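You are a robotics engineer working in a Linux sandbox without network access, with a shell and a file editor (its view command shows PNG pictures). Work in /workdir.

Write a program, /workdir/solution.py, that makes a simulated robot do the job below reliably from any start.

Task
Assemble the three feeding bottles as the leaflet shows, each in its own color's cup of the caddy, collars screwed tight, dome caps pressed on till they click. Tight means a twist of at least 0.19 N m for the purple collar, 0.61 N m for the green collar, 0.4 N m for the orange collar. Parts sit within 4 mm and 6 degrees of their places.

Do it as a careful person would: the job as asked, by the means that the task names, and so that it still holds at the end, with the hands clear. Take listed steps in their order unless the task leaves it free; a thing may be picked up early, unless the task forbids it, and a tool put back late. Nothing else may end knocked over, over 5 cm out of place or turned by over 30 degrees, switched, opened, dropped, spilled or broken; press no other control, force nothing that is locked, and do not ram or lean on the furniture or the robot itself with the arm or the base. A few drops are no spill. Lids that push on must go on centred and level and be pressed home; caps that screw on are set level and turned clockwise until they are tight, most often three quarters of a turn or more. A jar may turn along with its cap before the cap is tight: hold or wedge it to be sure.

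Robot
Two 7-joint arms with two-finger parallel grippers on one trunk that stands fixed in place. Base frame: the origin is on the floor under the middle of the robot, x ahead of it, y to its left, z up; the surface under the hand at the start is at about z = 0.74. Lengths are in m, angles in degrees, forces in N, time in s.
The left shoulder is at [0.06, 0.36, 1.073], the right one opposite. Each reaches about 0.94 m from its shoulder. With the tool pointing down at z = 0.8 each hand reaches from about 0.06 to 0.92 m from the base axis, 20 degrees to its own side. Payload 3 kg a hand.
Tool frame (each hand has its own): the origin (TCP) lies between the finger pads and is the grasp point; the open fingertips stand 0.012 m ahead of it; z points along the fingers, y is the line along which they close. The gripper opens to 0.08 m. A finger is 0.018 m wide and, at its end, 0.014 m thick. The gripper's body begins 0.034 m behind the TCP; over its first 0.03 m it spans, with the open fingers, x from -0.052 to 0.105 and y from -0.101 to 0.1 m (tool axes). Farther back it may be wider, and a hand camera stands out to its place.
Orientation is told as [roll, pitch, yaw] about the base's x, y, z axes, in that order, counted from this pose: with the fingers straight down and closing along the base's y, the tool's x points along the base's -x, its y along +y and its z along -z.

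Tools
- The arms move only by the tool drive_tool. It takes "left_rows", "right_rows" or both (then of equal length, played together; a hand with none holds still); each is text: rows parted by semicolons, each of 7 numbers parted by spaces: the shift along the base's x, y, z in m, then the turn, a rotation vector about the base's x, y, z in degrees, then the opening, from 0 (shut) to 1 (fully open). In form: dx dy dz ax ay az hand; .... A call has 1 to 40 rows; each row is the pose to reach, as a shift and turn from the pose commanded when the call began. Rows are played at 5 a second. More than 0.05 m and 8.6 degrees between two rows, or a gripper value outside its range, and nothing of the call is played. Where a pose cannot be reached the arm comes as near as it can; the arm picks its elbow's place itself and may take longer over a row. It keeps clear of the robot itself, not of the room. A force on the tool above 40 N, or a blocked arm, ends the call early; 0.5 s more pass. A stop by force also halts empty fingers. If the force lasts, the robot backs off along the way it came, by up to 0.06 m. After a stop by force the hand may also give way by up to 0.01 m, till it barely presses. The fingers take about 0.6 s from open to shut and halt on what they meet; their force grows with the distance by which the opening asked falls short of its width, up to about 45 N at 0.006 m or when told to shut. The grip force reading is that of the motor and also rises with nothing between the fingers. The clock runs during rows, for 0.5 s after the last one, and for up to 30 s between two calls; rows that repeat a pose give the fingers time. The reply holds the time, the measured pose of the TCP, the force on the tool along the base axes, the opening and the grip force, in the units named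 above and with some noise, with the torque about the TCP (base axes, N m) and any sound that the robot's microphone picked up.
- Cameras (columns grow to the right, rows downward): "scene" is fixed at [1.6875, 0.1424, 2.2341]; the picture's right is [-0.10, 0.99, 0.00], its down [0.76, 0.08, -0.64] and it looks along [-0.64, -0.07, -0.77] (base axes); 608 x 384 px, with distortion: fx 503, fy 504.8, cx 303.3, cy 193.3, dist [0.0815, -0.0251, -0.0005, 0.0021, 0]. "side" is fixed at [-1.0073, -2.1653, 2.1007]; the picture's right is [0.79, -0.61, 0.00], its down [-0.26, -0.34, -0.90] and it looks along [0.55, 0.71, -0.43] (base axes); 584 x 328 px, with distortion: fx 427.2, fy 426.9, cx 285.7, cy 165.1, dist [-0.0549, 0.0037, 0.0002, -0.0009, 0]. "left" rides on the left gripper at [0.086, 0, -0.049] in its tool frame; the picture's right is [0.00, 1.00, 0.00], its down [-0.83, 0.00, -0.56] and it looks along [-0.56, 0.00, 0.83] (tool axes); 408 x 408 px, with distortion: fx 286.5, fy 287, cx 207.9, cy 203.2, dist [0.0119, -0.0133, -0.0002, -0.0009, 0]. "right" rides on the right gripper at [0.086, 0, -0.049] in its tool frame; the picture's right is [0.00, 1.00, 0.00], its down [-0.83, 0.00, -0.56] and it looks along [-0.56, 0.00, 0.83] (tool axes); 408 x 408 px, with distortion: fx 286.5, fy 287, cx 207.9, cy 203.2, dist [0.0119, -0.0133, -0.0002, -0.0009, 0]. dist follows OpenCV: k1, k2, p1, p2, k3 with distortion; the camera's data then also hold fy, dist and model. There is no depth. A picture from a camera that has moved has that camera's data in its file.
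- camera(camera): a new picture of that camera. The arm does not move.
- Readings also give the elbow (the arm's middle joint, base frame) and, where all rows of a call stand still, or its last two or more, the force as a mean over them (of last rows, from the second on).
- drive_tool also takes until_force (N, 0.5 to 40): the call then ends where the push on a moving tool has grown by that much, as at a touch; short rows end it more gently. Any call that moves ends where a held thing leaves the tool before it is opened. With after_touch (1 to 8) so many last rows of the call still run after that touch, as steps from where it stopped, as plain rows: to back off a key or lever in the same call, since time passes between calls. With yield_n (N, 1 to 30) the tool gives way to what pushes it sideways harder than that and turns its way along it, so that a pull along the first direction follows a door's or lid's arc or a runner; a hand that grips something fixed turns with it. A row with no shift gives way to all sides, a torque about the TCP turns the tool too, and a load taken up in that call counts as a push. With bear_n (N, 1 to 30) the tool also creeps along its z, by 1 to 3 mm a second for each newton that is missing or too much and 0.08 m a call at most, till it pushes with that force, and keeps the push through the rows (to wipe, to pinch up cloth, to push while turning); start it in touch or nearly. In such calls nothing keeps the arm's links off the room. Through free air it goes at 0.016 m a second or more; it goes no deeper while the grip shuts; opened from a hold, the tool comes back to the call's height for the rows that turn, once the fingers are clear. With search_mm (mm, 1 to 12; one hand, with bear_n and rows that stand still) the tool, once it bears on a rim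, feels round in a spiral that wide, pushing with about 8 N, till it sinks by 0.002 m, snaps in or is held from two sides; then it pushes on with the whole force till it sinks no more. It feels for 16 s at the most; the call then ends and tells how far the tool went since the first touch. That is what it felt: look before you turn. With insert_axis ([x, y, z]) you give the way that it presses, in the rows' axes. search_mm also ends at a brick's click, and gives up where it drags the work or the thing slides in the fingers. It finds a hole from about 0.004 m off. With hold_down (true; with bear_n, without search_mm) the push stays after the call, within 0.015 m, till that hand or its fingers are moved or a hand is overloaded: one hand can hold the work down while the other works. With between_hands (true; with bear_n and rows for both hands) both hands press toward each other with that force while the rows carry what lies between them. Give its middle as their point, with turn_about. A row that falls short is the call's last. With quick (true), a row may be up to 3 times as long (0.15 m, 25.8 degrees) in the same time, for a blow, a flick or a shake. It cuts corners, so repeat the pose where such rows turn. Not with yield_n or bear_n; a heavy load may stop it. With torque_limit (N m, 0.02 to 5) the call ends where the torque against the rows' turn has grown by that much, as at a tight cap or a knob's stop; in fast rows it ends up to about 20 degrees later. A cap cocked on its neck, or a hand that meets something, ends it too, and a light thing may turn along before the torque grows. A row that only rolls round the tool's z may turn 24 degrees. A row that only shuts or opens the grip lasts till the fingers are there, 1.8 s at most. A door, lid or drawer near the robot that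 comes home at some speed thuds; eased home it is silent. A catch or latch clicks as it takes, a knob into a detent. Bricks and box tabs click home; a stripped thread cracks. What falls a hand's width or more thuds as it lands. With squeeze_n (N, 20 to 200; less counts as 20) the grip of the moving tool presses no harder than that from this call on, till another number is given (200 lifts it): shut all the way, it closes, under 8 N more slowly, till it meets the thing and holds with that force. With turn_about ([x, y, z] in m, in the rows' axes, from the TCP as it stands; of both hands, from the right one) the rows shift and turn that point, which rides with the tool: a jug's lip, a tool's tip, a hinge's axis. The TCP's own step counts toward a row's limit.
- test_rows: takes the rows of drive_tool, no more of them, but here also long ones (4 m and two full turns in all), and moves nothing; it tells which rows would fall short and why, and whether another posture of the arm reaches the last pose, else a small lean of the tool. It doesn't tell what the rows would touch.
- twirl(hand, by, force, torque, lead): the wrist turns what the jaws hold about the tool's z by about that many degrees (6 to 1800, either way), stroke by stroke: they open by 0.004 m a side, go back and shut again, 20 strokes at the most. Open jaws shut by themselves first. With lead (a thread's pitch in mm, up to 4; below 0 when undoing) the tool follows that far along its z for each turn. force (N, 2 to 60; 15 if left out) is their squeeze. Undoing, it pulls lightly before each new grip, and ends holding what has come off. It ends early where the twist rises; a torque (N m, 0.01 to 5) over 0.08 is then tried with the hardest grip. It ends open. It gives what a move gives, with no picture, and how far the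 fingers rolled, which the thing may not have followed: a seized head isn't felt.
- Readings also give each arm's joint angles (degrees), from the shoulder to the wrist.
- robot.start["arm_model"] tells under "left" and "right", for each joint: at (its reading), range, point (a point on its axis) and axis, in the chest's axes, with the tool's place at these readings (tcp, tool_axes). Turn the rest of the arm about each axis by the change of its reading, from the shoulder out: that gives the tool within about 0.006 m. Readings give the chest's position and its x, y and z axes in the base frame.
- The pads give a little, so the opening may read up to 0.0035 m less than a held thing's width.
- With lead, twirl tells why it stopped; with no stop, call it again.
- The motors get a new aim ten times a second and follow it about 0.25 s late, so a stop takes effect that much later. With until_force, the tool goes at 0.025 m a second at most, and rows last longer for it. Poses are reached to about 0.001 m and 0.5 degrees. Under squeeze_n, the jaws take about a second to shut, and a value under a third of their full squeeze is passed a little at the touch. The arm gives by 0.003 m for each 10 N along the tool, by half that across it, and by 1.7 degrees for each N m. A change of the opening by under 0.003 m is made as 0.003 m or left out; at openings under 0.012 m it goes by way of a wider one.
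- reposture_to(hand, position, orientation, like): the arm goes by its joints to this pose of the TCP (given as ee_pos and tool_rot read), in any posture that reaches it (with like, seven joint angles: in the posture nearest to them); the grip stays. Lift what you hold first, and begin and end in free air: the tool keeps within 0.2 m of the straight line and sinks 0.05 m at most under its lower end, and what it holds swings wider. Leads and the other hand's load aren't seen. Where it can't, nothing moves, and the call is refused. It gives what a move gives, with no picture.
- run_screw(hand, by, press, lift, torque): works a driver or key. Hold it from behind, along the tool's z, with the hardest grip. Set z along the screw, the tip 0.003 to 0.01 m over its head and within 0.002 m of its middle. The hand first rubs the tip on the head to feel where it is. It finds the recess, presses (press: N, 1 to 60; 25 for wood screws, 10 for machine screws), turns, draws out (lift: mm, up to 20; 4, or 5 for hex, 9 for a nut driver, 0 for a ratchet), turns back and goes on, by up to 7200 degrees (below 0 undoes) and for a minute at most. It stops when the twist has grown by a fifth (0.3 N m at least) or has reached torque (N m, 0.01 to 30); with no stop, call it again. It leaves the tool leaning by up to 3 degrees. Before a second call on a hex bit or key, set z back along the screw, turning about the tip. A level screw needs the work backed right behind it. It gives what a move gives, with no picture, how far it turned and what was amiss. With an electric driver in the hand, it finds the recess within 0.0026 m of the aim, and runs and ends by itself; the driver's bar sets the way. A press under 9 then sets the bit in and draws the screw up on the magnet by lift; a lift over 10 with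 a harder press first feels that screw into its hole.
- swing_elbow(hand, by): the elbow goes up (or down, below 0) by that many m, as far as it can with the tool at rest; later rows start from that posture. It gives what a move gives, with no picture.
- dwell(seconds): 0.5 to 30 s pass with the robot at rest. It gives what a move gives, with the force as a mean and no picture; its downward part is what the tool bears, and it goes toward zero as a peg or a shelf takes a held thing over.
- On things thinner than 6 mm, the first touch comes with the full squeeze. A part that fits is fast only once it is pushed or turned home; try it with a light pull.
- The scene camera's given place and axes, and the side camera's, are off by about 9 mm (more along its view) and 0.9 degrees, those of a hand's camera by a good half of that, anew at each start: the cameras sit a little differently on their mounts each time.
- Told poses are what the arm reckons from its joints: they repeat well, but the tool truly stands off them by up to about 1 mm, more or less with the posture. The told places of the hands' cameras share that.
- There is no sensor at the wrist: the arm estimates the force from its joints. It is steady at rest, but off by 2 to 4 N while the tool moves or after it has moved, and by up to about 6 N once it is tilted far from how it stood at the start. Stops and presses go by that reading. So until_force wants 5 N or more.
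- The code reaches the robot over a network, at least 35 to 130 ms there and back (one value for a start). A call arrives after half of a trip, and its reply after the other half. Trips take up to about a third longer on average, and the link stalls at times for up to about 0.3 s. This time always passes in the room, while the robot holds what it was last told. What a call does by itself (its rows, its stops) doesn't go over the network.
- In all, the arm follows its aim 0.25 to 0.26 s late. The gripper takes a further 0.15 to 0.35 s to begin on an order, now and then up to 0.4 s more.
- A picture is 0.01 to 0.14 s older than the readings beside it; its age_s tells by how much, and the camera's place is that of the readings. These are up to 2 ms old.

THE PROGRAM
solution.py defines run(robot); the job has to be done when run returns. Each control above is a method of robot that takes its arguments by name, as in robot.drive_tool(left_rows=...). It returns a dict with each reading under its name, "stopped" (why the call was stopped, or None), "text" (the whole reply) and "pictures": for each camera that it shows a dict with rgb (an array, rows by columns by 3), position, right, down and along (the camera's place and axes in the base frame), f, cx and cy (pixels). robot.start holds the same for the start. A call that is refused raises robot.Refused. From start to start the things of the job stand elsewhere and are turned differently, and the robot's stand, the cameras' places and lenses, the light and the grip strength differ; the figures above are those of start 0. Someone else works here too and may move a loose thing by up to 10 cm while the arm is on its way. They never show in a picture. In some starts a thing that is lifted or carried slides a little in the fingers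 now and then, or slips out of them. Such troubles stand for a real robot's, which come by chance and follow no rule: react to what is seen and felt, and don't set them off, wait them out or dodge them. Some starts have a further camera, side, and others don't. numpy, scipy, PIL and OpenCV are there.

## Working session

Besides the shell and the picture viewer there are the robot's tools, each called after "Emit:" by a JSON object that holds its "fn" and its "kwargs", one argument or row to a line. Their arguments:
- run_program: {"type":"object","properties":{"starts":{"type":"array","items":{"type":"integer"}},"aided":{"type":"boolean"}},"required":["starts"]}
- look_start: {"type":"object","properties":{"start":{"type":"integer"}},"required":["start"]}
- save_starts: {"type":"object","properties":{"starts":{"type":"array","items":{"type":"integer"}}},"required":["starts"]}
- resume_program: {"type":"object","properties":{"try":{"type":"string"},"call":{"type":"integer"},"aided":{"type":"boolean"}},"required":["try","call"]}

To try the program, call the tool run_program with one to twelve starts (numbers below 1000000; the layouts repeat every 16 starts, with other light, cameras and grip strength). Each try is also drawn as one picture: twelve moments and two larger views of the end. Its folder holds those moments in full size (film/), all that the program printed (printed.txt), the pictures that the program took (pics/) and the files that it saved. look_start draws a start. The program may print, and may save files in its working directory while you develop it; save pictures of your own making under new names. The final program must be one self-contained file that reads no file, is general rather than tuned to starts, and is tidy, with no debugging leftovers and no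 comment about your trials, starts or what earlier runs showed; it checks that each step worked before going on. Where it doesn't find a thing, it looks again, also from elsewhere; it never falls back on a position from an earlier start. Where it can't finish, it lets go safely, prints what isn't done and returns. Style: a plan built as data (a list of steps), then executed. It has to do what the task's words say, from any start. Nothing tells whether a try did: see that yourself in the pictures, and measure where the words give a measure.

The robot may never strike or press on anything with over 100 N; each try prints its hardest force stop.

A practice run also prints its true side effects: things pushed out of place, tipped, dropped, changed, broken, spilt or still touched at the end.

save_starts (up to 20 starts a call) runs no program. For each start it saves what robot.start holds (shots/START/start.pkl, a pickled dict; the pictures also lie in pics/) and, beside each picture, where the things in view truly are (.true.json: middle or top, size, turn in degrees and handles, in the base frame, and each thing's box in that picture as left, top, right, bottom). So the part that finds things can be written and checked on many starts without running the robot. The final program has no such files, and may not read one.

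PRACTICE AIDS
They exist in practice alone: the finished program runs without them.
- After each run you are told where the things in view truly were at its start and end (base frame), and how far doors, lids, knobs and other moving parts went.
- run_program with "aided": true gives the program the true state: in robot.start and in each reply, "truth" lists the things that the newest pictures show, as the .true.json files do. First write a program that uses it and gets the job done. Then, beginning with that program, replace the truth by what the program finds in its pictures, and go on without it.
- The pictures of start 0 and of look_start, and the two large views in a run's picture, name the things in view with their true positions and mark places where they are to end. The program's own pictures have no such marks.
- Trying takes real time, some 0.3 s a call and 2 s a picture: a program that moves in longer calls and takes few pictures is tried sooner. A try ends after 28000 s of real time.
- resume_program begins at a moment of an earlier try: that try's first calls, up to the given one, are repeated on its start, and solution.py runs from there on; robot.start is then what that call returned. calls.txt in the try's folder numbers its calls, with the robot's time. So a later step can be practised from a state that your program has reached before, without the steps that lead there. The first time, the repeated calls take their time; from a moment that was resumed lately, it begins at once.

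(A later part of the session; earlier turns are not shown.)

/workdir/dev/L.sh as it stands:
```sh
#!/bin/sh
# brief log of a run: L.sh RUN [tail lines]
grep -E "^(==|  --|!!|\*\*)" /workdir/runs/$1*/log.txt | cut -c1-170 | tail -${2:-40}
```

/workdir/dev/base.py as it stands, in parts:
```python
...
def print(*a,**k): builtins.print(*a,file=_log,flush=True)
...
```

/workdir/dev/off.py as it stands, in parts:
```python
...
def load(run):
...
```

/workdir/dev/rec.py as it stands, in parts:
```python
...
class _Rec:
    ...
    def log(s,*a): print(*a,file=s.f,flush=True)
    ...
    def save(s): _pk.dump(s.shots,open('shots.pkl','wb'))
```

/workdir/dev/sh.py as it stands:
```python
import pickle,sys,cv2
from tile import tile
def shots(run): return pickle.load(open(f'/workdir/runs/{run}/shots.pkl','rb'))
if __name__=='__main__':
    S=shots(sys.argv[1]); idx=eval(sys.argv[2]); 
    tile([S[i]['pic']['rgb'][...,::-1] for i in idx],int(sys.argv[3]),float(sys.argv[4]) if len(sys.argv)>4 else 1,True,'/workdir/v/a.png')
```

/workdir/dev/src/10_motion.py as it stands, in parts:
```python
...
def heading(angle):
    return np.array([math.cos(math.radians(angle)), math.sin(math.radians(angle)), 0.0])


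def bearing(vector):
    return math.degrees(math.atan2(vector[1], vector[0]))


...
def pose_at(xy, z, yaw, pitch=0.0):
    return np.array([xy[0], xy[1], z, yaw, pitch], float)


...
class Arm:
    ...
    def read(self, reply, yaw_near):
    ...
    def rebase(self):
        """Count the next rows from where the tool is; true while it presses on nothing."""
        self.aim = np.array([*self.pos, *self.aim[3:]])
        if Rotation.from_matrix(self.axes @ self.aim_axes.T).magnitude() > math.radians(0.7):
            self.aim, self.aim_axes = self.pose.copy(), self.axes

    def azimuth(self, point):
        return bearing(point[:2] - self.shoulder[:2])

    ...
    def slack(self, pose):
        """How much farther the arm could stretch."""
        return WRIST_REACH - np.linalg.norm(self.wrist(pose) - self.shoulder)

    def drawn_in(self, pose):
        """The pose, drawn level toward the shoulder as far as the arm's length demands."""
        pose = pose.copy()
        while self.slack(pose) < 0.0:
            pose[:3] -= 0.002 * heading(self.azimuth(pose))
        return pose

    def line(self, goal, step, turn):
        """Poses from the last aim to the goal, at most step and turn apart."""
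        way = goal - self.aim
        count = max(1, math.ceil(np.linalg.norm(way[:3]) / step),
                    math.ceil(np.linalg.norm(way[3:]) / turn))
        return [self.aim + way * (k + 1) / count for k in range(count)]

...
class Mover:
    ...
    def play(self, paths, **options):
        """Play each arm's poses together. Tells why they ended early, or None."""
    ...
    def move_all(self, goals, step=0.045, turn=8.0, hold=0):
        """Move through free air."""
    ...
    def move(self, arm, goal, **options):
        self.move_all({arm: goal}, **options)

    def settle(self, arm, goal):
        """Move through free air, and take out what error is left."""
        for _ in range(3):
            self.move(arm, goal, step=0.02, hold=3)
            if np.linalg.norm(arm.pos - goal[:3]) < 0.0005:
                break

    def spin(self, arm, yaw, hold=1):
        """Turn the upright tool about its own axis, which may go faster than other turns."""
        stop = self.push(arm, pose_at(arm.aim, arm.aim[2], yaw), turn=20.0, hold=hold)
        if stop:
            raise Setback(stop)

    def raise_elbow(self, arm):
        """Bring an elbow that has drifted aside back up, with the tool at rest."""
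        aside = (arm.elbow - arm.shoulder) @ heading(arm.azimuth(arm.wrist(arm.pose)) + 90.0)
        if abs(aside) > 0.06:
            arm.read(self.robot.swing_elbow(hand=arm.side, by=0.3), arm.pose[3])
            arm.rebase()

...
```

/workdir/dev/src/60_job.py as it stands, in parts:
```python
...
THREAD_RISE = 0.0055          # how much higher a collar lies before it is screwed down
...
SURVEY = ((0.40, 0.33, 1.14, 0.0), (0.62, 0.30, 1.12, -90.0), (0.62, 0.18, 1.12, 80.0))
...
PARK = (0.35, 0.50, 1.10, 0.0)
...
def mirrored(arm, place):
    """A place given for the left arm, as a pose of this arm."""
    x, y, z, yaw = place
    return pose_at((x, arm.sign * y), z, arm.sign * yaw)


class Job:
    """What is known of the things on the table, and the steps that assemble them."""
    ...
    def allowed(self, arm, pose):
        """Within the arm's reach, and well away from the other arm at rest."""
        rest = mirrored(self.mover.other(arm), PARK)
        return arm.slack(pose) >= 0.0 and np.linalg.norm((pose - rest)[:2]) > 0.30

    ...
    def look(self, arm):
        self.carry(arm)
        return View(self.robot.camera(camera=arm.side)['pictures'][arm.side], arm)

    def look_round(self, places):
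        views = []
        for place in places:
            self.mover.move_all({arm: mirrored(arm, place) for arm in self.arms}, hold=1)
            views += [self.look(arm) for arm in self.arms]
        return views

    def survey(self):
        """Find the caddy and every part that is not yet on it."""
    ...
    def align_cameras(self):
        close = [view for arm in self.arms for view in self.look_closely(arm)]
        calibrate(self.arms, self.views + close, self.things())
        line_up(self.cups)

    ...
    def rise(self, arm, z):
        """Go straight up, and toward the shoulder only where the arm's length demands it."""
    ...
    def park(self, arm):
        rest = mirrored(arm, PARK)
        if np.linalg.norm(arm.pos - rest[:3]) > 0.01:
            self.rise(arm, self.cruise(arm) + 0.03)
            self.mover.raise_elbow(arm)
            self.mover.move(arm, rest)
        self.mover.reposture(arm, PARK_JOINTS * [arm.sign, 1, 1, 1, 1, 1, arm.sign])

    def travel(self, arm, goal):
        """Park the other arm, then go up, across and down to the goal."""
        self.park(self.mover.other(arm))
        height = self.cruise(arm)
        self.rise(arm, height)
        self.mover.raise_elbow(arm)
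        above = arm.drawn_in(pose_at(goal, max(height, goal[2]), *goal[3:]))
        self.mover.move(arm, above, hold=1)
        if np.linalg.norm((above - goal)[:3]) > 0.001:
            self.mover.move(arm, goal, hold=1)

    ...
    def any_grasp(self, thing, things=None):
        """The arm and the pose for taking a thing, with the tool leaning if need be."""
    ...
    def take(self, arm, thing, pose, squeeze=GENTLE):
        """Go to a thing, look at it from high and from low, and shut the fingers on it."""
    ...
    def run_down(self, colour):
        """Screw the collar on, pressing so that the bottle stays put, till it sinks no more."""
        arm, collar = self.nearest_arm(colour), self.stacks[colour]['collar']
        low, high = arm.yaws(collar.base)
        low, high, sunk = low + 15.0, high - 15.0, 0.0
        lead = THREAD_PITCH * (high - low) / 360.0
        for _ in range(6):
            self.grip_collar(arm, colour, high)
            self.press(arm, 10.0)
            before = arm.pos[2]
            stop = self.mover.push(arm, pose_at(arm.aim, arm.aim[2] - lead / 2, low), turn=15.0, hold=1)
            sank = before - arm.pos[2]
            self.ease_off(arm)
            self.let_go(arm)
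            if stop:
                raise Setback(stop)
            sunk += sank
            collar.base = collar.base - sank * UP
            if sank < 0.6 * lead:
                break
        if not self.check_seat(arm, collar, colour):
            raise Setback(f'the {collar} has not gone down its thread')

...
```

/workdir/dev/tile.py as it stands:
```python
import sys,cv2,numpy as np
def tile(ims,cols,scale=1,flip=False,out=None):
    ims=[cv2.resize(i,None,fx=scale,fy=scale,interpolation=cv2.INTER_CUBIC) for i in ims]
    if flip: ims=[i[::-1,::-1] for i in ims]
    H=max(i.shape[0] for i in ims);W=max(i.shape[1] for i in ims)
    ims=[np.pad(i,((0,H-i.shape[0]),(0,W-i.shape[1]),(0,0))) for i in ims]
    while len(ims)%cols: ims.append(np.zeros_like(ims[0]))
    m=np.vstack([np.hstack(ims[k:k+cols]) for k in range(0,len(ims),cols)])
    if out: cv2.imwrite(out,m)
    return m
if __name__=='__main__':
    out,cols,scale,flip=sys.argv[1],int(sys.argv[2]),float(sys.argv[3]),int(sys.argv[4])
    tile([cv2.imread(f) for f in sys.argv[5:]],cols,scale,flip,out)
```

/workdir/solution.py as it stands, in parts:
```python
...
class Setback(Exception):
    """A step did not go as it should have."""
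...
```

```bash
cd /workdir/dev; grep -n -A75 'fingers do not hold the orange' ../runs/029_start3/log.txt | sed -E 's/ q=\[[^]]*\]//; s/ F=.*w=/ w=/' | grep -vE "^[0-9]+-     " | cut -c1-140 | sed -n 2,70p; ./L.sh 029_start3 60 | grep -A12 "== seat collar orange" | tail -22; python sh.py 029_start3 "range(71,73)" 2
```

```text
654-== recover
655-#469 [735] R 4r p=[0.8443, -0.4863, 0.761] r=[-0.1, -12.1, -13.8] w=0.0041 
656-#470 [737] R 4r p=[0.8443, -0.4863, 0.761] r=[-0.1, -12.1, -13.8] w=0.0159 
657-#471 [739] R 5r p=[0.8439, -0.4869, 0.9662] r=[-0.2, -12.1, -13.8] w=0.0159 
658-#472 [740] R 1r p=[0.8441, -0.487, 0.9663] r=[-0.2, -12.1, -13.8] w=0.0159 {'hand': 'right', 'by': 0.3}
659-    >> right hand out of reach, approached as far as the arm can: row 1
660-#473 [744] R 12r p=[0.3508, -0.5, 1.0999] r=[0.1, 0.2, -0.1] w=0.0159 
661-#474 [746] R 1r p=[0.3496, -0.5002, 1.1003] r=[0.0, -0.3, -0.1] w=0.0159 {'hand': 'right', 'position': [0.35, -0.5, 1.1], 'orientation':
662-#475 [748] L 6r p=[0.3995, 0.3298, 1.1402] r=[0.1, 0.1, -0.1] w=0.08 
663-#475 [748] R 6r p=[0.4002, -0.3293, 1.1393] r=[0.0, 0.1, -0.2] w=0.0159 
664-#476 pic 73 left
665-#477 pic 74 right
666-#478 [752] L 13r p=[0.6209, 0.2999, 1.1196] r=[0.2, 0.1, -90.4] w=0.08 
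667-#478 [752] R 13r p=[0.6205, -0.2999, 1.1198] r=[-0.2, 0.2, 90.0] w=0.0159 
668-#479 pic 75 left
669-#480 pic 76 right
670-#481 [757] L 21r p=[0.6193, 0.186, 1.1199] r=[0.1, -0.1, 72.2] w=0.08 
671-#481 [757] R 21r p=[0.6195, -0.1852, 1.1202] r=[0.0, -0.2, -72.6] w=0.0159 
672-#482 [758] L 2r p=[0.6192, 0.1802, 1.1205] r=[0.1, -0.1, 79.7] w=0.08 
673-#482 [758] R 2r p=[0.6197, -0.1804, 1.1205] r=[0.0, -0.2, -80.0] w=0.0159 
674-#483 pic 77 left
675-#484 pic 78 right
676-#485 [763] L 10r p=[0.3496, 0.4996, 1.0997] r=[0.2, 0.1, -0.2] w=0.08 
677-#485 [763] R 10r p=[0.3496, -0.5001, 1.0996] r=[0.0, 0.0, 0.2] w=0.0159 
678-#486 [764] R 1r p=[0.3505, -0.5, 1.1002] r=[0.0, 0.2, 0.2] w=0.0159 {'hand': 'right', 'position': [0.35, -0.5, 1.1], 'orientation': [0.0
679-  -- survey 
698-== seat collar orange
699-== take right orange collar
700-#487 [766] R 1r p=[0.35, -0.4996, 1.1003] r=[0.0, 0.2, 0.2] w=0.0159 {'hand': 'right', 'by': 0.3}
701-    >> right hand out of reach, approached as far as the arm can: row 1
702-#488 [771] R 22r p=[0.9181, -0.5051, 0.9356] r=[-0.1, 38.0, 155.6] w=0.0734 
703-#489 pic 79 right
704-  -- sight True orange collar [ 0.9173 -0.5057  0.74  ] lean=0.0 s=1.00 err=[ 1.3 -0.7 -0.1] tilt=0
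705-#490 [774] R 10r p=[0.9168, -0.5048, 0.7973] r=[-0.2, 38.0, 155.4] w=0.0734 
706-#491 [775] R 4r p=[0.9178, -0.5061, 0.7977] r=[-0.2, 38.0, 155.4] w=0.0734 
707-#492 [776] R 4r p=[0.9165, -0.5057, 0.7965] r=[-0.2, 38.0, 155.4] w=0.0734 
708-#493 pic 80 right
709-  -- sight True orange collar [ 0.917  -0.5057  0.74  ] lean=0.0 s=1.00 err=[ 1.  -0.7 -0.1] tilt=0
710-#494 [778] R 4r p=[0.9177, -0.506, 0.7964] r=[-0.2, 38.0, 155.4] w=0.0734 
711-#495 [780] R 4r p=[0.9167, -0.5054, 0.7967] r=[-0.2, 38.0, 155.4] w=0.0734 
712-#496 [782] R 9r p=[0.917, -0.5056, 0.7628] r=[-0.2, 38.0, 155.4] w=0.0734 {'until_force': 6.0}
713-#497 [784] R 4r p=[0.9171, -0.5055, 0.7632] r=[-0.2, 38.0, 155.4] w=0.0525 {'squeeze_n': 20}
714-== set_down right
715-#498 [786] R 4r p=[0.9168, -0.5055, 0.9402] r=[-0.2, 38.0, 155.4] w=0.0525 
716-#499 pic 81 right
717-  -- see_held orange collar [ 0.9172 -0.5053  0.9166] lean=0.0 s=0.84 err=[ 1.2 -1.3 -0.5] tilt=0 in tool [-14.3  -0.3  18.8] [35.3 -0.2
718-#500 [789] R 21r p=[0.8888, -0.4906, 0.9387] r=[-0.2, 37.9, 100.0] w=0.0525 
719-    >> right hand out of reach, approached as far as the arm can: row 8 (row 8: the arm is stretched; short by 0.003 m and 8.0 degrees)
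720-!! setback in set_down out of reach
721-== recover
722-#501 [790] R 4r p=[0.889, -0.4907, 0.9392] r=[-0.3, 37.9, 100.0] w=0.0525 
723-== set_down right
724-#502 pic 82 right
725-  -- see_held orange collar [ 0.8908 -0.4891  0.9176] lean=0.1 s=0.68 err=[ 1.8 -1.1  1.5] tilt=0 in tool [-14.3  -2.   16.3] [35.3 -0.2
726-#503 [792] R 21r p=[0.8874, -0.4899, 0.9392] r=[0.1, 38.0, 99.8] w=0.0525 
727-    >> right hand out of reach, approached as far as the arm can: row 1 (row 1: the arm is stretched; short by 0.003 m and 8.0 degrees)
728-!! setback in set_down out of reach
== seat collar orange
== take right orange collar
!! setback in take out of reach
== recover
== set_down right
  -- see_held orange collar [ 0.8863 -0.4886  0.9165] lean=0.4 s=0.73 err=[  0.3   4.3 176.4] tilt=180 in tool [-14.3  -2.1  16.8] [35.3 -0.2]
!! setback in set_down out of reach
== recover
  -- survey 
== seat collar orange
== take right orange collar
  -- sight True orange collar [ 0.8933 -0.496   0.74  ] lean=0.0 s=0.71 err=[ 7.3 -3.  -0.1] tilt=180
  -- sight True orange collar [ 0.8945 -0.4956  0.74  ] lean=0.0 s=0.58 err=[ 8.5 -2.6 -0.1] tilt=180
== set_down right
  -- see_held orange collar [ 0.8932 -0.4969  0.9167] lean=0.1 s=0.67 err=[ 8.2 -4.9 -0.4] tilt=180 in tool [ 8.4 -1.5 19.3] [-21.6  -0.2]
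== take right orange collar
  -- sight True orange collar [ 0.7963 -0.439   0.74  ] lean=0.0 s=0.83 err=[ 5.3 -2.  -0.1] tilt=180
  -- sight True orange collar [ 0.7996 -0.4411  0.74  ] lean=0.0 s=0.43 err=[ 8.6 -4.1 -0.1] tilt=180
== put_on right collar orange
  -- see_held orange collar [ 0.6964 -0.2592  0.9252] lean=0.2 s=0.42 err=[8.4 2.8 0.1] tilt=180 in tool [ 0.5 -4.  20. ] [-0.1 -0.1]
  -- sight True orange bottle [ 0.6924 -0.2574  0.749 ] lean=0.0 s=0.97 err=[ 1.4 -0.4 -0. ] tilt=0
  -- sight True nipple [ 0.693 -0.257  0.849] lean=0.0 s=0.66 err=[ 3.   1.  -0.4] tilt=0
```

View /workdir/runs/029_start3/film.png

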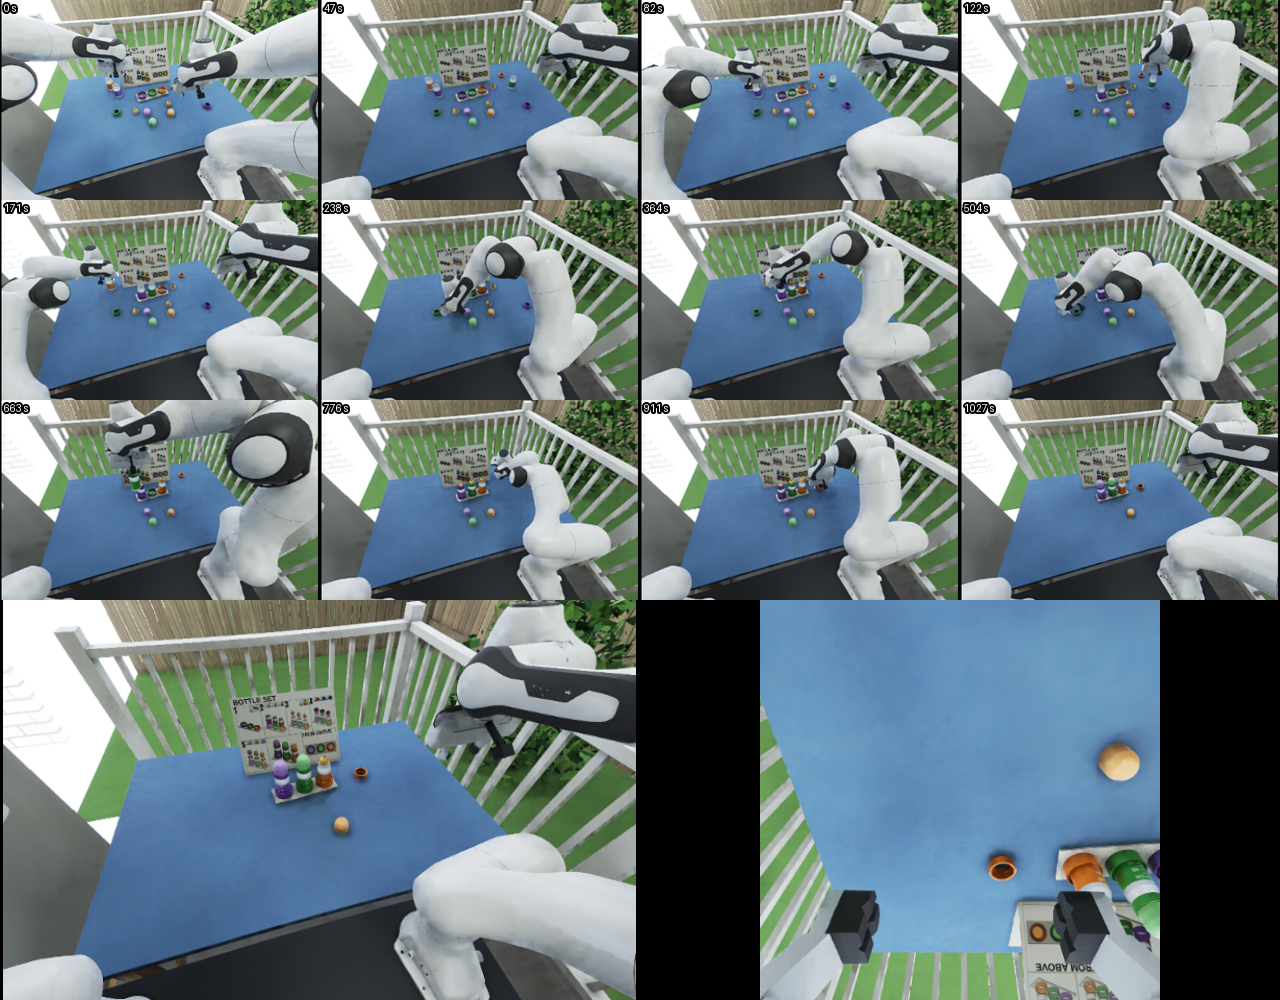

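```bash
cd /workdir/dev; python - <<'E'
p='src/60_job.py'; s=open(p).read()
def rep(a,b):
    global s
    assert s.count(a)==1,(s.count(a),a); s=s.replace(a,b)
rep("""            if sank < 0.6 * lead:
                break""","""            if sank < 0.6 * lead and sunk > 0.6 * THREAD_RISE:
                break""")
rep("""        self.mover.move(arm, above, hold=1)
        if np.linalg""","""        self.mover.cross(arm, above)
        if np.linalg""")
rep("""            self.mover.raise_elbow(arm)
            self.mover.move(arm, rest)""","""            self.mover.raise_elbow(arm)
            self.mover.cross(arm, rest)""")
rep("""        return arm.slack(pose) >= 0.0 and np""","""        return arm.reaches(pose) and np""")
open(p,'w').write(s)
p='src/10_motion.py'; s=open(p).read()
rep("""    def drawn_in(self, pose):""","""    def reaches(self, pose):
        \"\"\"Within the arm's length and the wrist's turn, which a sideways lean uses up in part.\"\"\"
        low, high = self.yaws(pose)
        margin = 1.3 * abs(pose[4] * math.sin(math.radians(pose[3] - self.azimuth(pose))))
        return self.slack(pose) >= 0.0 and low + margin - 5.0 < pose[3] < high - margin + 5.0

    def drawn_in(self, pose):""")
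rep("""    def settle(self, arm, goal):""","""    def cross(self, arm, goal):
        \"\"\"Move through free air high up, bending the way inward where it is out of reach.\"\"\"
        arm.rebase()
        step = 0.03 if max(abs(goal[4]), abs(arm.aim[4])) > 5.0 else 0.042
        stop = self.play({arm: [arm.drawn_in(pose) for pose in arm.line(goal, step, 7.0)] + [goal]})
        if stop:
            raise Setback(stop)

    def settle(self, arm, goal):""")
open(p,'w').write(s)
E
cat > e13.py <<'E'
def run(robot):
    rob=_Rec(robot); j=Job(rob); rng=np.random.default_rng(int(abs(robot.start['left_ee_pos'][0])*1e4))
    try:
        j.survey(); j.align_cameras()
        for t in sorted(j.loose,key=lambda t:t.kind!='bottle'):
            try:
                arm,pose=j.any_grasp(t)
                if not arm or pose[4]: continue
                j.take(arm,t,pose); j.rise(arm,0.94 if t.kind!='bottle' else 0.97)
                way=heading(bearing(np.array([0.55,0,0])-arm.pos)+rng.uniform(-60,60))
                rows=';'.join(f'{way[0]*0.02*k} {way[1]*0.02*k} 0 0 0 0 {0 if k<2 else (arm.width+0.006)/0.08}' for k in range(1,6))
                arm.read(rob.drive_tool(**{arm.side+'_rows':rows}),arm.pose[3]); arm.rebase(); arm.load=[]; arm.opening=1.0
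                j.loose.remove(t)
            except Setback as e: print(t,e); arm.opening=1.0; arm.load=[]; j.rise(arm,0.95)
        for a in j.arms: j.park(a)
        rob.tag='survey'; rob.log('MOUNTS',[a.mount.tolist() for a in j.arms])
        T={}
        for v in j.look_round(SURVEY): pass
        for s in rob.shots[-6:]:
            for t in s['truth']: T[(t['name'],round(t['centre'][0],2),round(t['centre'][1],2))]=t
        j.mover.move_all({arm: mirrored(arm, PARK) for arm in j.arms})
        for t in T.values():
            if t['name']=='leaflet' or 'caddy' in t['name']: continue
            print(t['name'],t['centre'],t['tilt'],end='; ')
            if t['tilt']<5 and rng.random()<0.6: continue
            rob.tag='ex '+t['name']+str(t['centre'])
            pose=pose_at(t['centre'],0.92,0.); arm=max(j.arms,key=lambda a:a.slack(pose)); pose=arm.drawn_in(pose)
            yaws = arm.azimuth(pose) + arm.sign * np.array([-130.0, -25.0, 80.0])
            j.travel(arm, pose_at(pose, 0.92, yaws[1]))
            for yaw in yaws[[1, 0, 2]]:
                j.mover.spin(arm, yaw, hold=3); j.look(arm)
    finally: rob.save()
E
cat src/*.py rec.py e13.py > ../solution.py
```

```text
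(no output)
```

Emit:
{"fn": "run_program", "kwargs": {
  "starts": [1,6,7,9,12],
  "aided": true
}}

```text
start 1: the program ran to its end; ended at 439 s after 282 calls; force stops 0; side effects: none; picture: runs/030_start1/film.png
truly, at the start (base frame, m): bottle caddy middle [0.713, 0.005, 0.758], turned -101.0 degrees; purple feeding bottle middle [0.601, 0.236, 0.793], turned -83.0 degrees; bottle nipple middle [0.44, -0.191, 0.762], turned -79.0 degrees; green feeding bottle middle [0.677, -0.269, 0.793], turned -176.0 degrees; bottle nipple middle [0.556, -0.012, 0.762], turned 144.0 degrees; orange feeding bottle middle [0.737, 0.198, 0.793], turned -93.0 degrees; bottle nipple middle [0.629, -0.177, 0.762], turned 44.0 degrees; purple collar middle [0.53, -0.211, 0.752], turned -79.0 degrees; purple dome cap middle [0.442, 0.124, 0.76], turned 144.0 degrees; green collar middle [0.498, 0.229, 0.752], turned -3.0 degrees; green dome cap middle [0.726, -0.179, 0.76], turned -27.0 degrees; orange collar middle [0.764, -0.329, 0.752], turned -59.0 degrees; orange dome cap middle [0.6, 0.088, 0.76], turned -15.0 degrees; leaflet middle [0.902, 0.075, 0.873], turned -88.0 degrees
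truly, at the end (base frame, m): bottle caddy middle [0.713, 0.005, 0.758], turned -101.0 degrees; purple feeding bottle middle [0.584, 0.096, 0.768], turned 162.0 degrees; bottle nipple middle [0.434, -0.168, 0.754], turned -165.0 degrees; green feeding bottle middle [0.73, -0.233, 0.767], turned -96.0 degrees; bottle nipple middle [0.543, 0.016, 0.754], turned 47.0 degrees; orange feeding bottle middle [0.675, 0.25, 0.768], turned -161.0 degrees; bottle nipple middle [0.575, -0.166, 0.762], turned 44.0 degrees; purple collar middle [0.507, -0.176, 0.752], turned -82.0 degrees; purple dome cap middle [0.248, -0.056, 0.76], turned -93.0 degrees; green collar middle [0.503, 0.199, 0.752], turned -12.0 degrees; green dome cap middle [0.726, -0.178, 0.76], turned -26.0 degrees; orange collar middle [0.741, -0.297, 0.752], turned -58.0 degrees; orange dome cap middle [0.646, 0.049, 0.76], turned 60.0 degrees; leaflet middle [0.902, 0.075, 0.873], turned -88.0 degrees
green dome the fingers met something on their way to the green dome
purple feeding bottle [0.584, 0.096, 0.768] 90; bottle nipple [0.434, -0.168, 0.754] 115; green feeding bottle [0.73, -0.233, 0.767] 90; bottle nipple [0.543, 0.016, 0.754] 115; orange feeding bottle [0.675, 0.25, 0.768] 90; bottle nipple [0.575, -0.166, 0.762] 0; purple collar [0.507, -0.176, 0.752] 0; purple dome cap [0.248, -0.056, 0.76] 180; green collar [0.503, 0.199, 0.752] 0; green dome cap [0.726, -0.178, 0.76] 0; orange collar [0.741, -0.297, 0.752] 0; orange dome cap [0.646, 0.049, 0.76] 0;

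start 6: the program ran to its end; ended at 430 s after 253 calls; force stops 0; side effects: none; picture: runs/030_start6/film.png
truly, at the start (base frame, m): bottle caddy middle [0.39, -0.136, 0.758], turned 30.0 degrees; purple feeding bottle middle [0.578, 0.162, 0.793], turned 92.0 degrees; bottle nipple middle [0.591, -0.338, 0.762], turned 52.0 degrees; green feeding bottle middle [0.607, -0.184, 0.793], turned -173.0 degrees; bottle nipple middle [0.757, 0.001, 0.762], turned -34.0 degrees; orange feeding bottle middle [0.482, 0.202, 0.793], turned -40.0 degrees; bottle nipple middle [0.664, -0.499, 0.762], turned 157.0 degrees; purple collar middle [0.754, -0.086, 0.752], turned 139.0 degrees; purple dome cap middle [0.631, -0.027, 0.76], turned 137.0 degrees; green collar middle [0.511, 0.054, 0.752], turned 124.0 degrees; green dome cap middle [0.671, -0.28, 0.76], turned 25.0 degrees; orange collar middle [0.583, -0.451, 0.752], turned 60.0 degrees; orange dome cap middle [0.737, 0.142, 0.76], turned 98.0 degrees
truly, at the end (base frame, m): bottle caddy middle [0.39, -0.136, 0.758], turned 30.0 degrees; purple feeding bottle middle [0.613, 0.144, 0.793], turned 101.0 degrees; bottle nipple middle [0.606, -0.299, 0.762], turned 50.0 degrees; green feeding bottle middle [0.584, -0.129, 0.793], turned -172.0 degrees; bottle nipple middle [0.724, -0.029, 0.762], turned -26.0 degrees; orange feeding bottle middle [0.585, 0.09, 0.768], turned -143.0 degrees; bottle nipple middle [0.737, -0.235, 0.762], turned 160.0 degrees; purple collar middle [0.708, -0.103, 0.752], turned 128.0 degrees; purple dome cap middle [0.691, -0.055, 0.763], turned 12.0 degrees; green collar middle [0.361, 0.133, 0.767], turned 145.0 degrees; green dome cap middle [0.749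, -0.073, 0.766], turned -60.0 degrees; orange collar middle [0.571, -0.396, 0.752], turned -68.0 degrees; orange dome cap middle [0.687, 0.125, 0.76], turned 98.0 degrees
purple feeding bottle [0.613, 0.144, 0.793] 0; bottle nipple [0.606, -0.299, 0.762] 0; green feeding bottle [0.584, -0.129, 0.793] 0; bottle nipple [0.724, -0.029, 0.762] 0; orange feeding bottle [0.585, 0.09, 0.768] 90; bottle nipple [0.737, -0.235, 0.762] 0; purple collar [0.708, -0.103, 0.752] 0; purple dome cap [0.691, -0.055, 0.763] 171; green collar [0.361, 0.133, 0.767] 90; green dome cap [0.749, -0.073, 0.766] 133; orange collar [0.571, -0.396, 0.752] 180; orange dome cap [0.687, 0.125, 0.76] 0;

start 7: the program ran to its end; ended at 438 s after 276 calls; force stops 0; side effects: none; picture: runs/030_start7/film.png
truly, at the start (base frame, m): bottle caddy middle [0.715, -0.095, 0.758], turned -90.0 degrees; purple feeding bottle middle [0.624, 0.242, 0.793], turned -17.0 degrees; bottle nipple middle [0.694, -0.376, 0.762], turned 12.0 degrees; green feeding bottle middle [0.356, -0.265, 0.793], turned -13.0 degrees; bottle nipple middle [0.756, 0.252, 0.762], turned -42.0 degrees; orange feeding bottle middle [0.75, 0.134, 0.793], turned -179.0 degrees; bottle nipple middle [0.562, -0.345, 0.762], turned -59.0 degrees; purple collar middle [0.736, -0.295, 0.752], turned -91.0 degrees; purple dome cap middle [0.611, -0.197, 0.76], turned -48.0 degrees; green collar middle [0.615, 0.081, 0.752], turned 148.0 degrees; green dome cap middle [0.502, -0.123, 0.76], turned -23.0 degrees; orange collar middle [0.846, -0.355, 0.752], turned 111.0 degrees; orange dome cap middle [0.532, 0.169, 0.76], turned -102.0 degrees; leaflet middle [0.934, -0.022, 0.873], turned -93.0 degrees
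truly, at the end (base frame, m): bottle caddy middle [0.715, -0.095, 0.758], turned -90.0 degrees; purple feeding bottle middle [0.648, 0.262, 0.768], turned -28.0 degrees; bottle nipple middle [0.704, -0.333, 0.762], turned 12.0 degrees; green feeding bottle middle [0.408, -0.254, 0.793], turned -13.0 degrees; orange feeding bottle middle [0.784, 0.041, 0.768], turned -132.0 degrees; bottle nipple middle [0.408, -0.319, 0.754], turned -174.0 degrees; purple collar middle [0.696, -0.28, 0.752], turned -94.0 degrees; purple dome cap middle [0.629, -0.196, 0.76], turned -48.0 degrees; green collar middle [0.57, 0.047, 0.752], turned 154.0 degrees; green dome cap middle [0.524, -0.084, 0.76], turned -22.0 degrees; orange collar middle [0.831, -0.304, 0.752], turned 111.0 degrees; orange dome cap middle [0.508, 0.352, 0.76], turned -71.0 degrees
purple feeding bottle [0.648, 0.262, 0.768] 90; bottle nipple [0.704, -0.333, 0.762] 0; green feeding bottle [0.408, -0.254, 0.793] 0; bottle nipple [0.77, 0.207, 0.762] 0; orange feeding bottle [0.784, 0.041, 0.768] 90; bottle nipple [0.408, -0.319, 0.754] 115; purple collar [0.696, -0.28, 0.752] 0; purple dome cap [0.629, -0.196, 0.76] 0; green collar [0.57, 0.047, 0.752] 0; green dome cap [0.524, -0.084, 0.76] 0; orange collar [0.831, -0.304, 0.752] 0; orange dome cap [0.508, 0.352, 0.76] 0;

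start 9: the program ran to its end; ended at 310 s after 189 calls; force stops 0; side effects: none; picture: runs/030_start9/film.png
truly, at the start (base frame, m): bottle caddy middle [0.754, -0.004, 0.758], turned -100.0 degrees; purple feeding bottle middle [0.72, 0.215, 0.793], turned 5.0 degrees; bottle nipple middle [0.703, -0.374, 0.762], turned 93.0 degrees; green feeding bottle middle [0.621, -0.23, 0.793], turned 63.0 degrees; bottle nipple middle [0.621, 0.092, 0.762], turned 28.0 degrees; orange feeding bottle middle [0.361, 0.103, 0.793], turned -33.0 degrees; bottle nipple middle [0.639, -0.056, 0.762], turned 62.0 degrees; purple collar middle [0.499, -0.276, 0.752], turned -160.0 degrees; purple dome cap middle [0.46, 0.313, 0.76], turned -134.0 degrees; green collar middle [0.767, 0.311, 0.752], turned 76.0 degrees; green dome cap middle [0.592, -0.371, 0.76], turned 57.0 degrees; orange collar middle [0.902, -0.317, 0.752], turned 3.0 degrees; orange dome cap middle [0.527, -0.122, 0.76], turned -93.0 degrees
truly, at the end (base frame, m):

start 12: the program ran to its end; ended at 402 s after 255 calls; force stops 0; side effects: none; picture: runs/030_start12/film.png
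truly, at the start (base frame, m): bottle caddy middle [0.656, -0.051, 0.758], turned 0.0 degrees; purple feeding bottle middle [0.653, 0.134, 0.793], turned -139.0 degrees; bottle nipple middle [0.411, -0.227, 0.762], turned -66.0 degrees; green feeding bottle middle [0.476, -0.122, 0.793], turned -5.0 degrees; bottle nipple middle [0.672, 0.294, 0.762], turned 34.0 degrees; orange feeding bottle middle [0.789, 0.205, 0.793], turned -12.0 degrees; bottle nipple middle [0.676, -0.213, 0.762], turned 50.0 degrees; purple collar middle [0.774, -0.447, 0.752], turned 45.0 degrees; purple dome cap middle [0.437, -0.007, 0.76], turned -74.0 degrees; green collar middle [0.458, 0.113, 0.752], turned -38.0 degrees; green dome cap middle [0.348, -0.34, 0.76], turned -96.0 degrees; orange collar middle [0.5, -0.264, 0.752], turned 78.0 degrees; orange dome cap middle [0.581, -0.21, 0.76], turned 2.0 degrees
truly, at the end (base frame, m): bottle caddy middle [0.656, -0.051, 0.758], turned 0.0 degrees; purple feeding bottle middle [0.631, 0.135, 0.768], turned 156.0 degrees; bottle nipple middle [0.403, -0.177, 0.762], turned -66.0 degrees; green feeding bottle middle [0.423, -0.137, 0.768], turned -101.0 degrees; bottle nipple middle [0.678, 0.234, 0.762], turned 34.0 degrees; orange feeding bottle middle [0.708, 0.167, 0.793], turned -12.0 degrees; bottle nipple middle [0.68, -0.166, 0.762], turned 49.0 degrees; purple collar middle [0.783, -0.404, 0.752], turned 43.0 degrees; purple dome cap middle [0.414, -0.017, 0.76], turned -36.0 degrees; green collar middle [0.467, 0.059, 0.752], turned -38.0 degrees; green dome cap middle [0.365, -0.317, 0.76], turned -89.0 degrees; orange collar middle [0.445, -0.336, 0.752], turned 84.0 degrees; orange dome cap middle [0.613, -0.174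, 0.76], turned 2.0 degrees
orange bottle the orange bottle is not where it was
purple feeding bottle [0.631, 0.135, 0.768] 90; bottle nipple [0.403, -0.177, 0.762] 0; green feeding bottle [0.423, -0.137, 0.768] 90; bottle nipple [0.678, 0.234, 0.762] 0; orange feeding bottle [0.708, 0.167, 0.793] 0; bottle nipple [0.68, -0.166, 0.762] 0; purple collar [0.783, -0.404, 0.752] 0; purple dome cap [0.414, -0.017, 0.76] 180; green collar [0.467, 0.059, 0.752] 0; green dome cap [0.365, -0.317, 0.76] 0; orange collar [0.445, -0.336, 0.752] 0; orange dome cap [0.613, -0.174, 0.76] 0;
```

```bash
cd /workdir/dev; tail -4 ../runs/030_start9/log.txt | cut -c1-220; cat ../runs/030_start9/printed.txt | tail -3; cat > d2.py <<'E'
import pickle,cv2
from tile import tile
ims=[]
for r in ('030_start1','030_start6','030_start7','030_start12'):
    S=pickle.load(open(f'/workdir/runs/{r}/shots.pkl','rb')); seen=set()
    for s in S:
        if s['tag'].startswith('ex ') and s['tag'] not in seen:
            t=[t for t in s['truth'] if 'ex '+t['name']+str(t['centre'])==s['tag']]
            if t and t[0]['tilt']>5:
                seen.add(s['tag']); ims.append(s['pic']['rgb'][60:408,30:378,::-1])
print(len(ims)); tile(ims,6,0.8,True,'../v/a.png')
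E
python d2.py
```

```text
#187 pic 38 left
#188 pic 39 right
#189 [310] L 10r p=[0.3514, 0.5, 1.1006] r=[-0.1, 0.0, 0.0] F=[1.2, 0.8, -2.4] Tz=0.2 w=0.08 q=[-1, -46, -21, 152, -16, 72, -11] 
#189 [310] R 10r p=[0.3506, -0.5002, 1.0998] r=[0.2, 0.1, -0.2] F=[-2.3, 0.2, -0.4] Tz=-0.03 w=0.0798 q=[26, -58, -41, 150, -34, 82, 7] 
17
```

View /workdir/v/a.png

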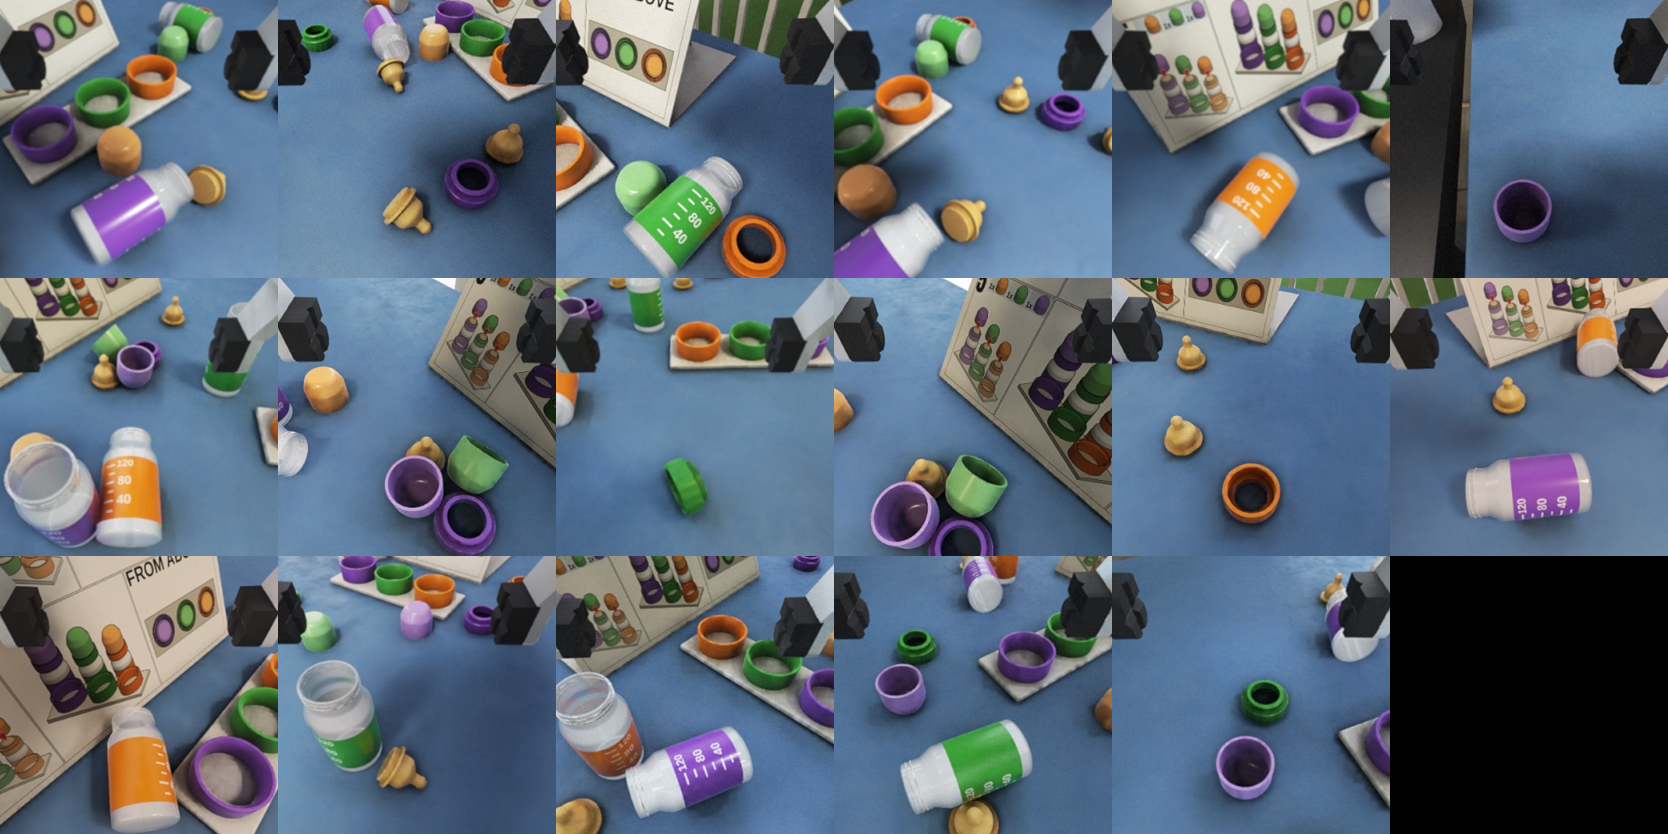

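View /workdir/runs/030_start9/film.png

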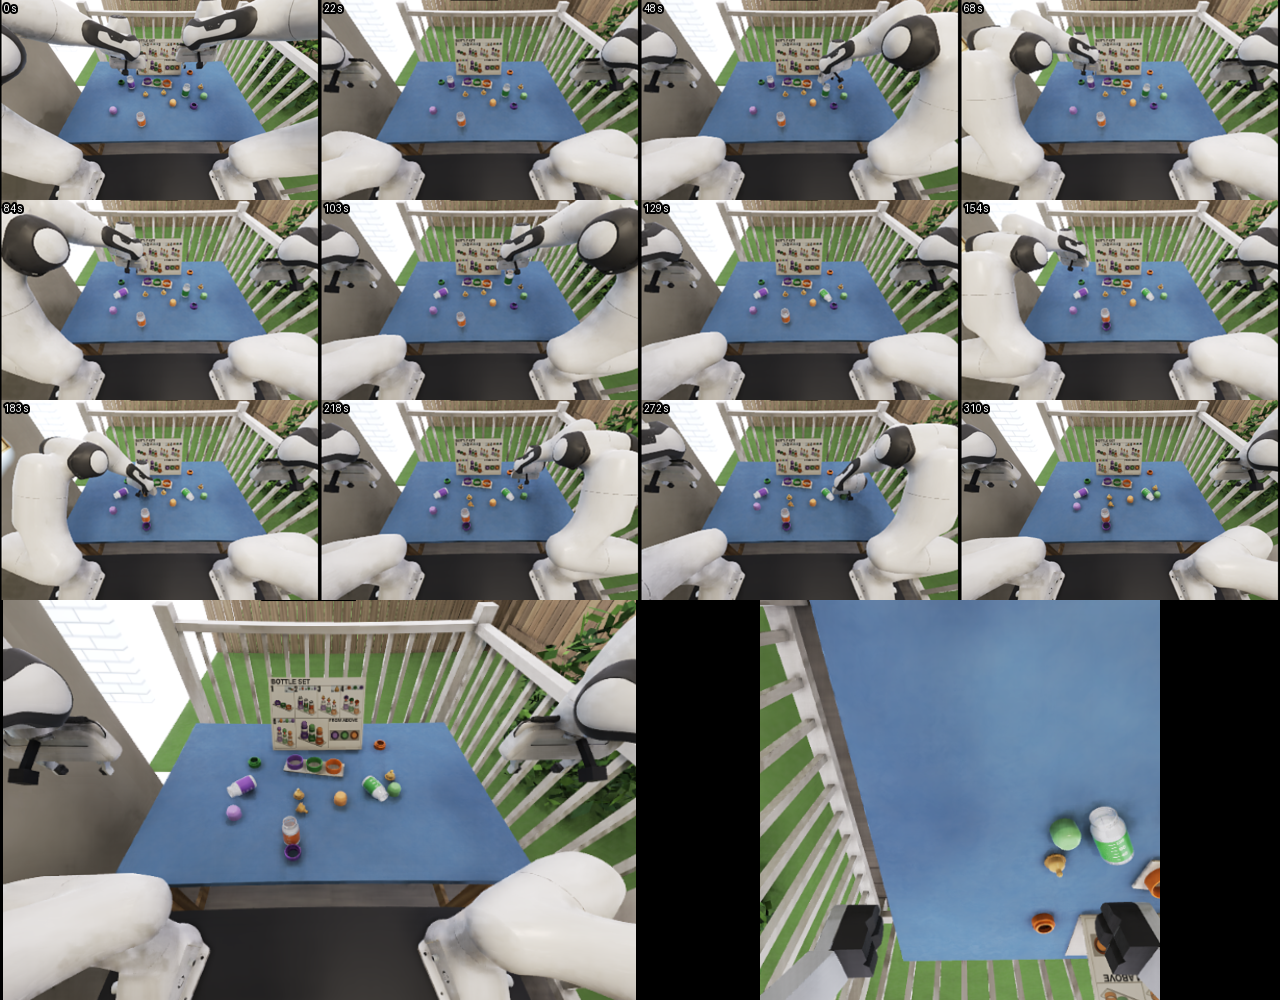

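```bash
cd /workdir/dev; python - <<'E'
import pickle
for r in ('030_start9','029_start3'):
    S=pickle.load(open(f'/workdir/runs/{r}/shots.pkl','rb')); print([len(s['truth'] or []) for s in S])
E
```

```text
[13, 13, 13, 13, 13, 13, 14, 14, 14, 14, 14, 14, 14, 14, 14, 14, 13, 13, 13, 13, 0, 0, 0, 0, 0, 0, 0, 0, 0, 0, 0, 0, 0, 0, 0, 0, 0, 0, 0, 0]
[13, 13, 14, 14, 14, 14, 14, 14, 14, 14, 14, 14, 14, 14, 14, 14, 14, 14, 14, 14, 14, 14, 14, 14, 14, 14, 14, 14, 14, 14, 14, 14, 14, 14, 14, 14, 14, 14, 14, 13, 13, 14, 14, 14, 14, 14, 14, 14, 13, 14, 14, 13, 14, 14, 14, 14, 14, 13, 13, 14, 14, 14, 14, 14, 14, 14, 14, 14, 13, 14, 14, 14, 14, 13, 13, 14, 14, 14, 14, 14, 14, 14, 14, 14, 14, 13, 13, 14, 14, 14, 14, 14, 14, 14, 14, 14, 14, 14, 14, 0, 0, 0, 0, 0, 0, 0, 0, 0, 0, 0, 0, 0, 0]
```

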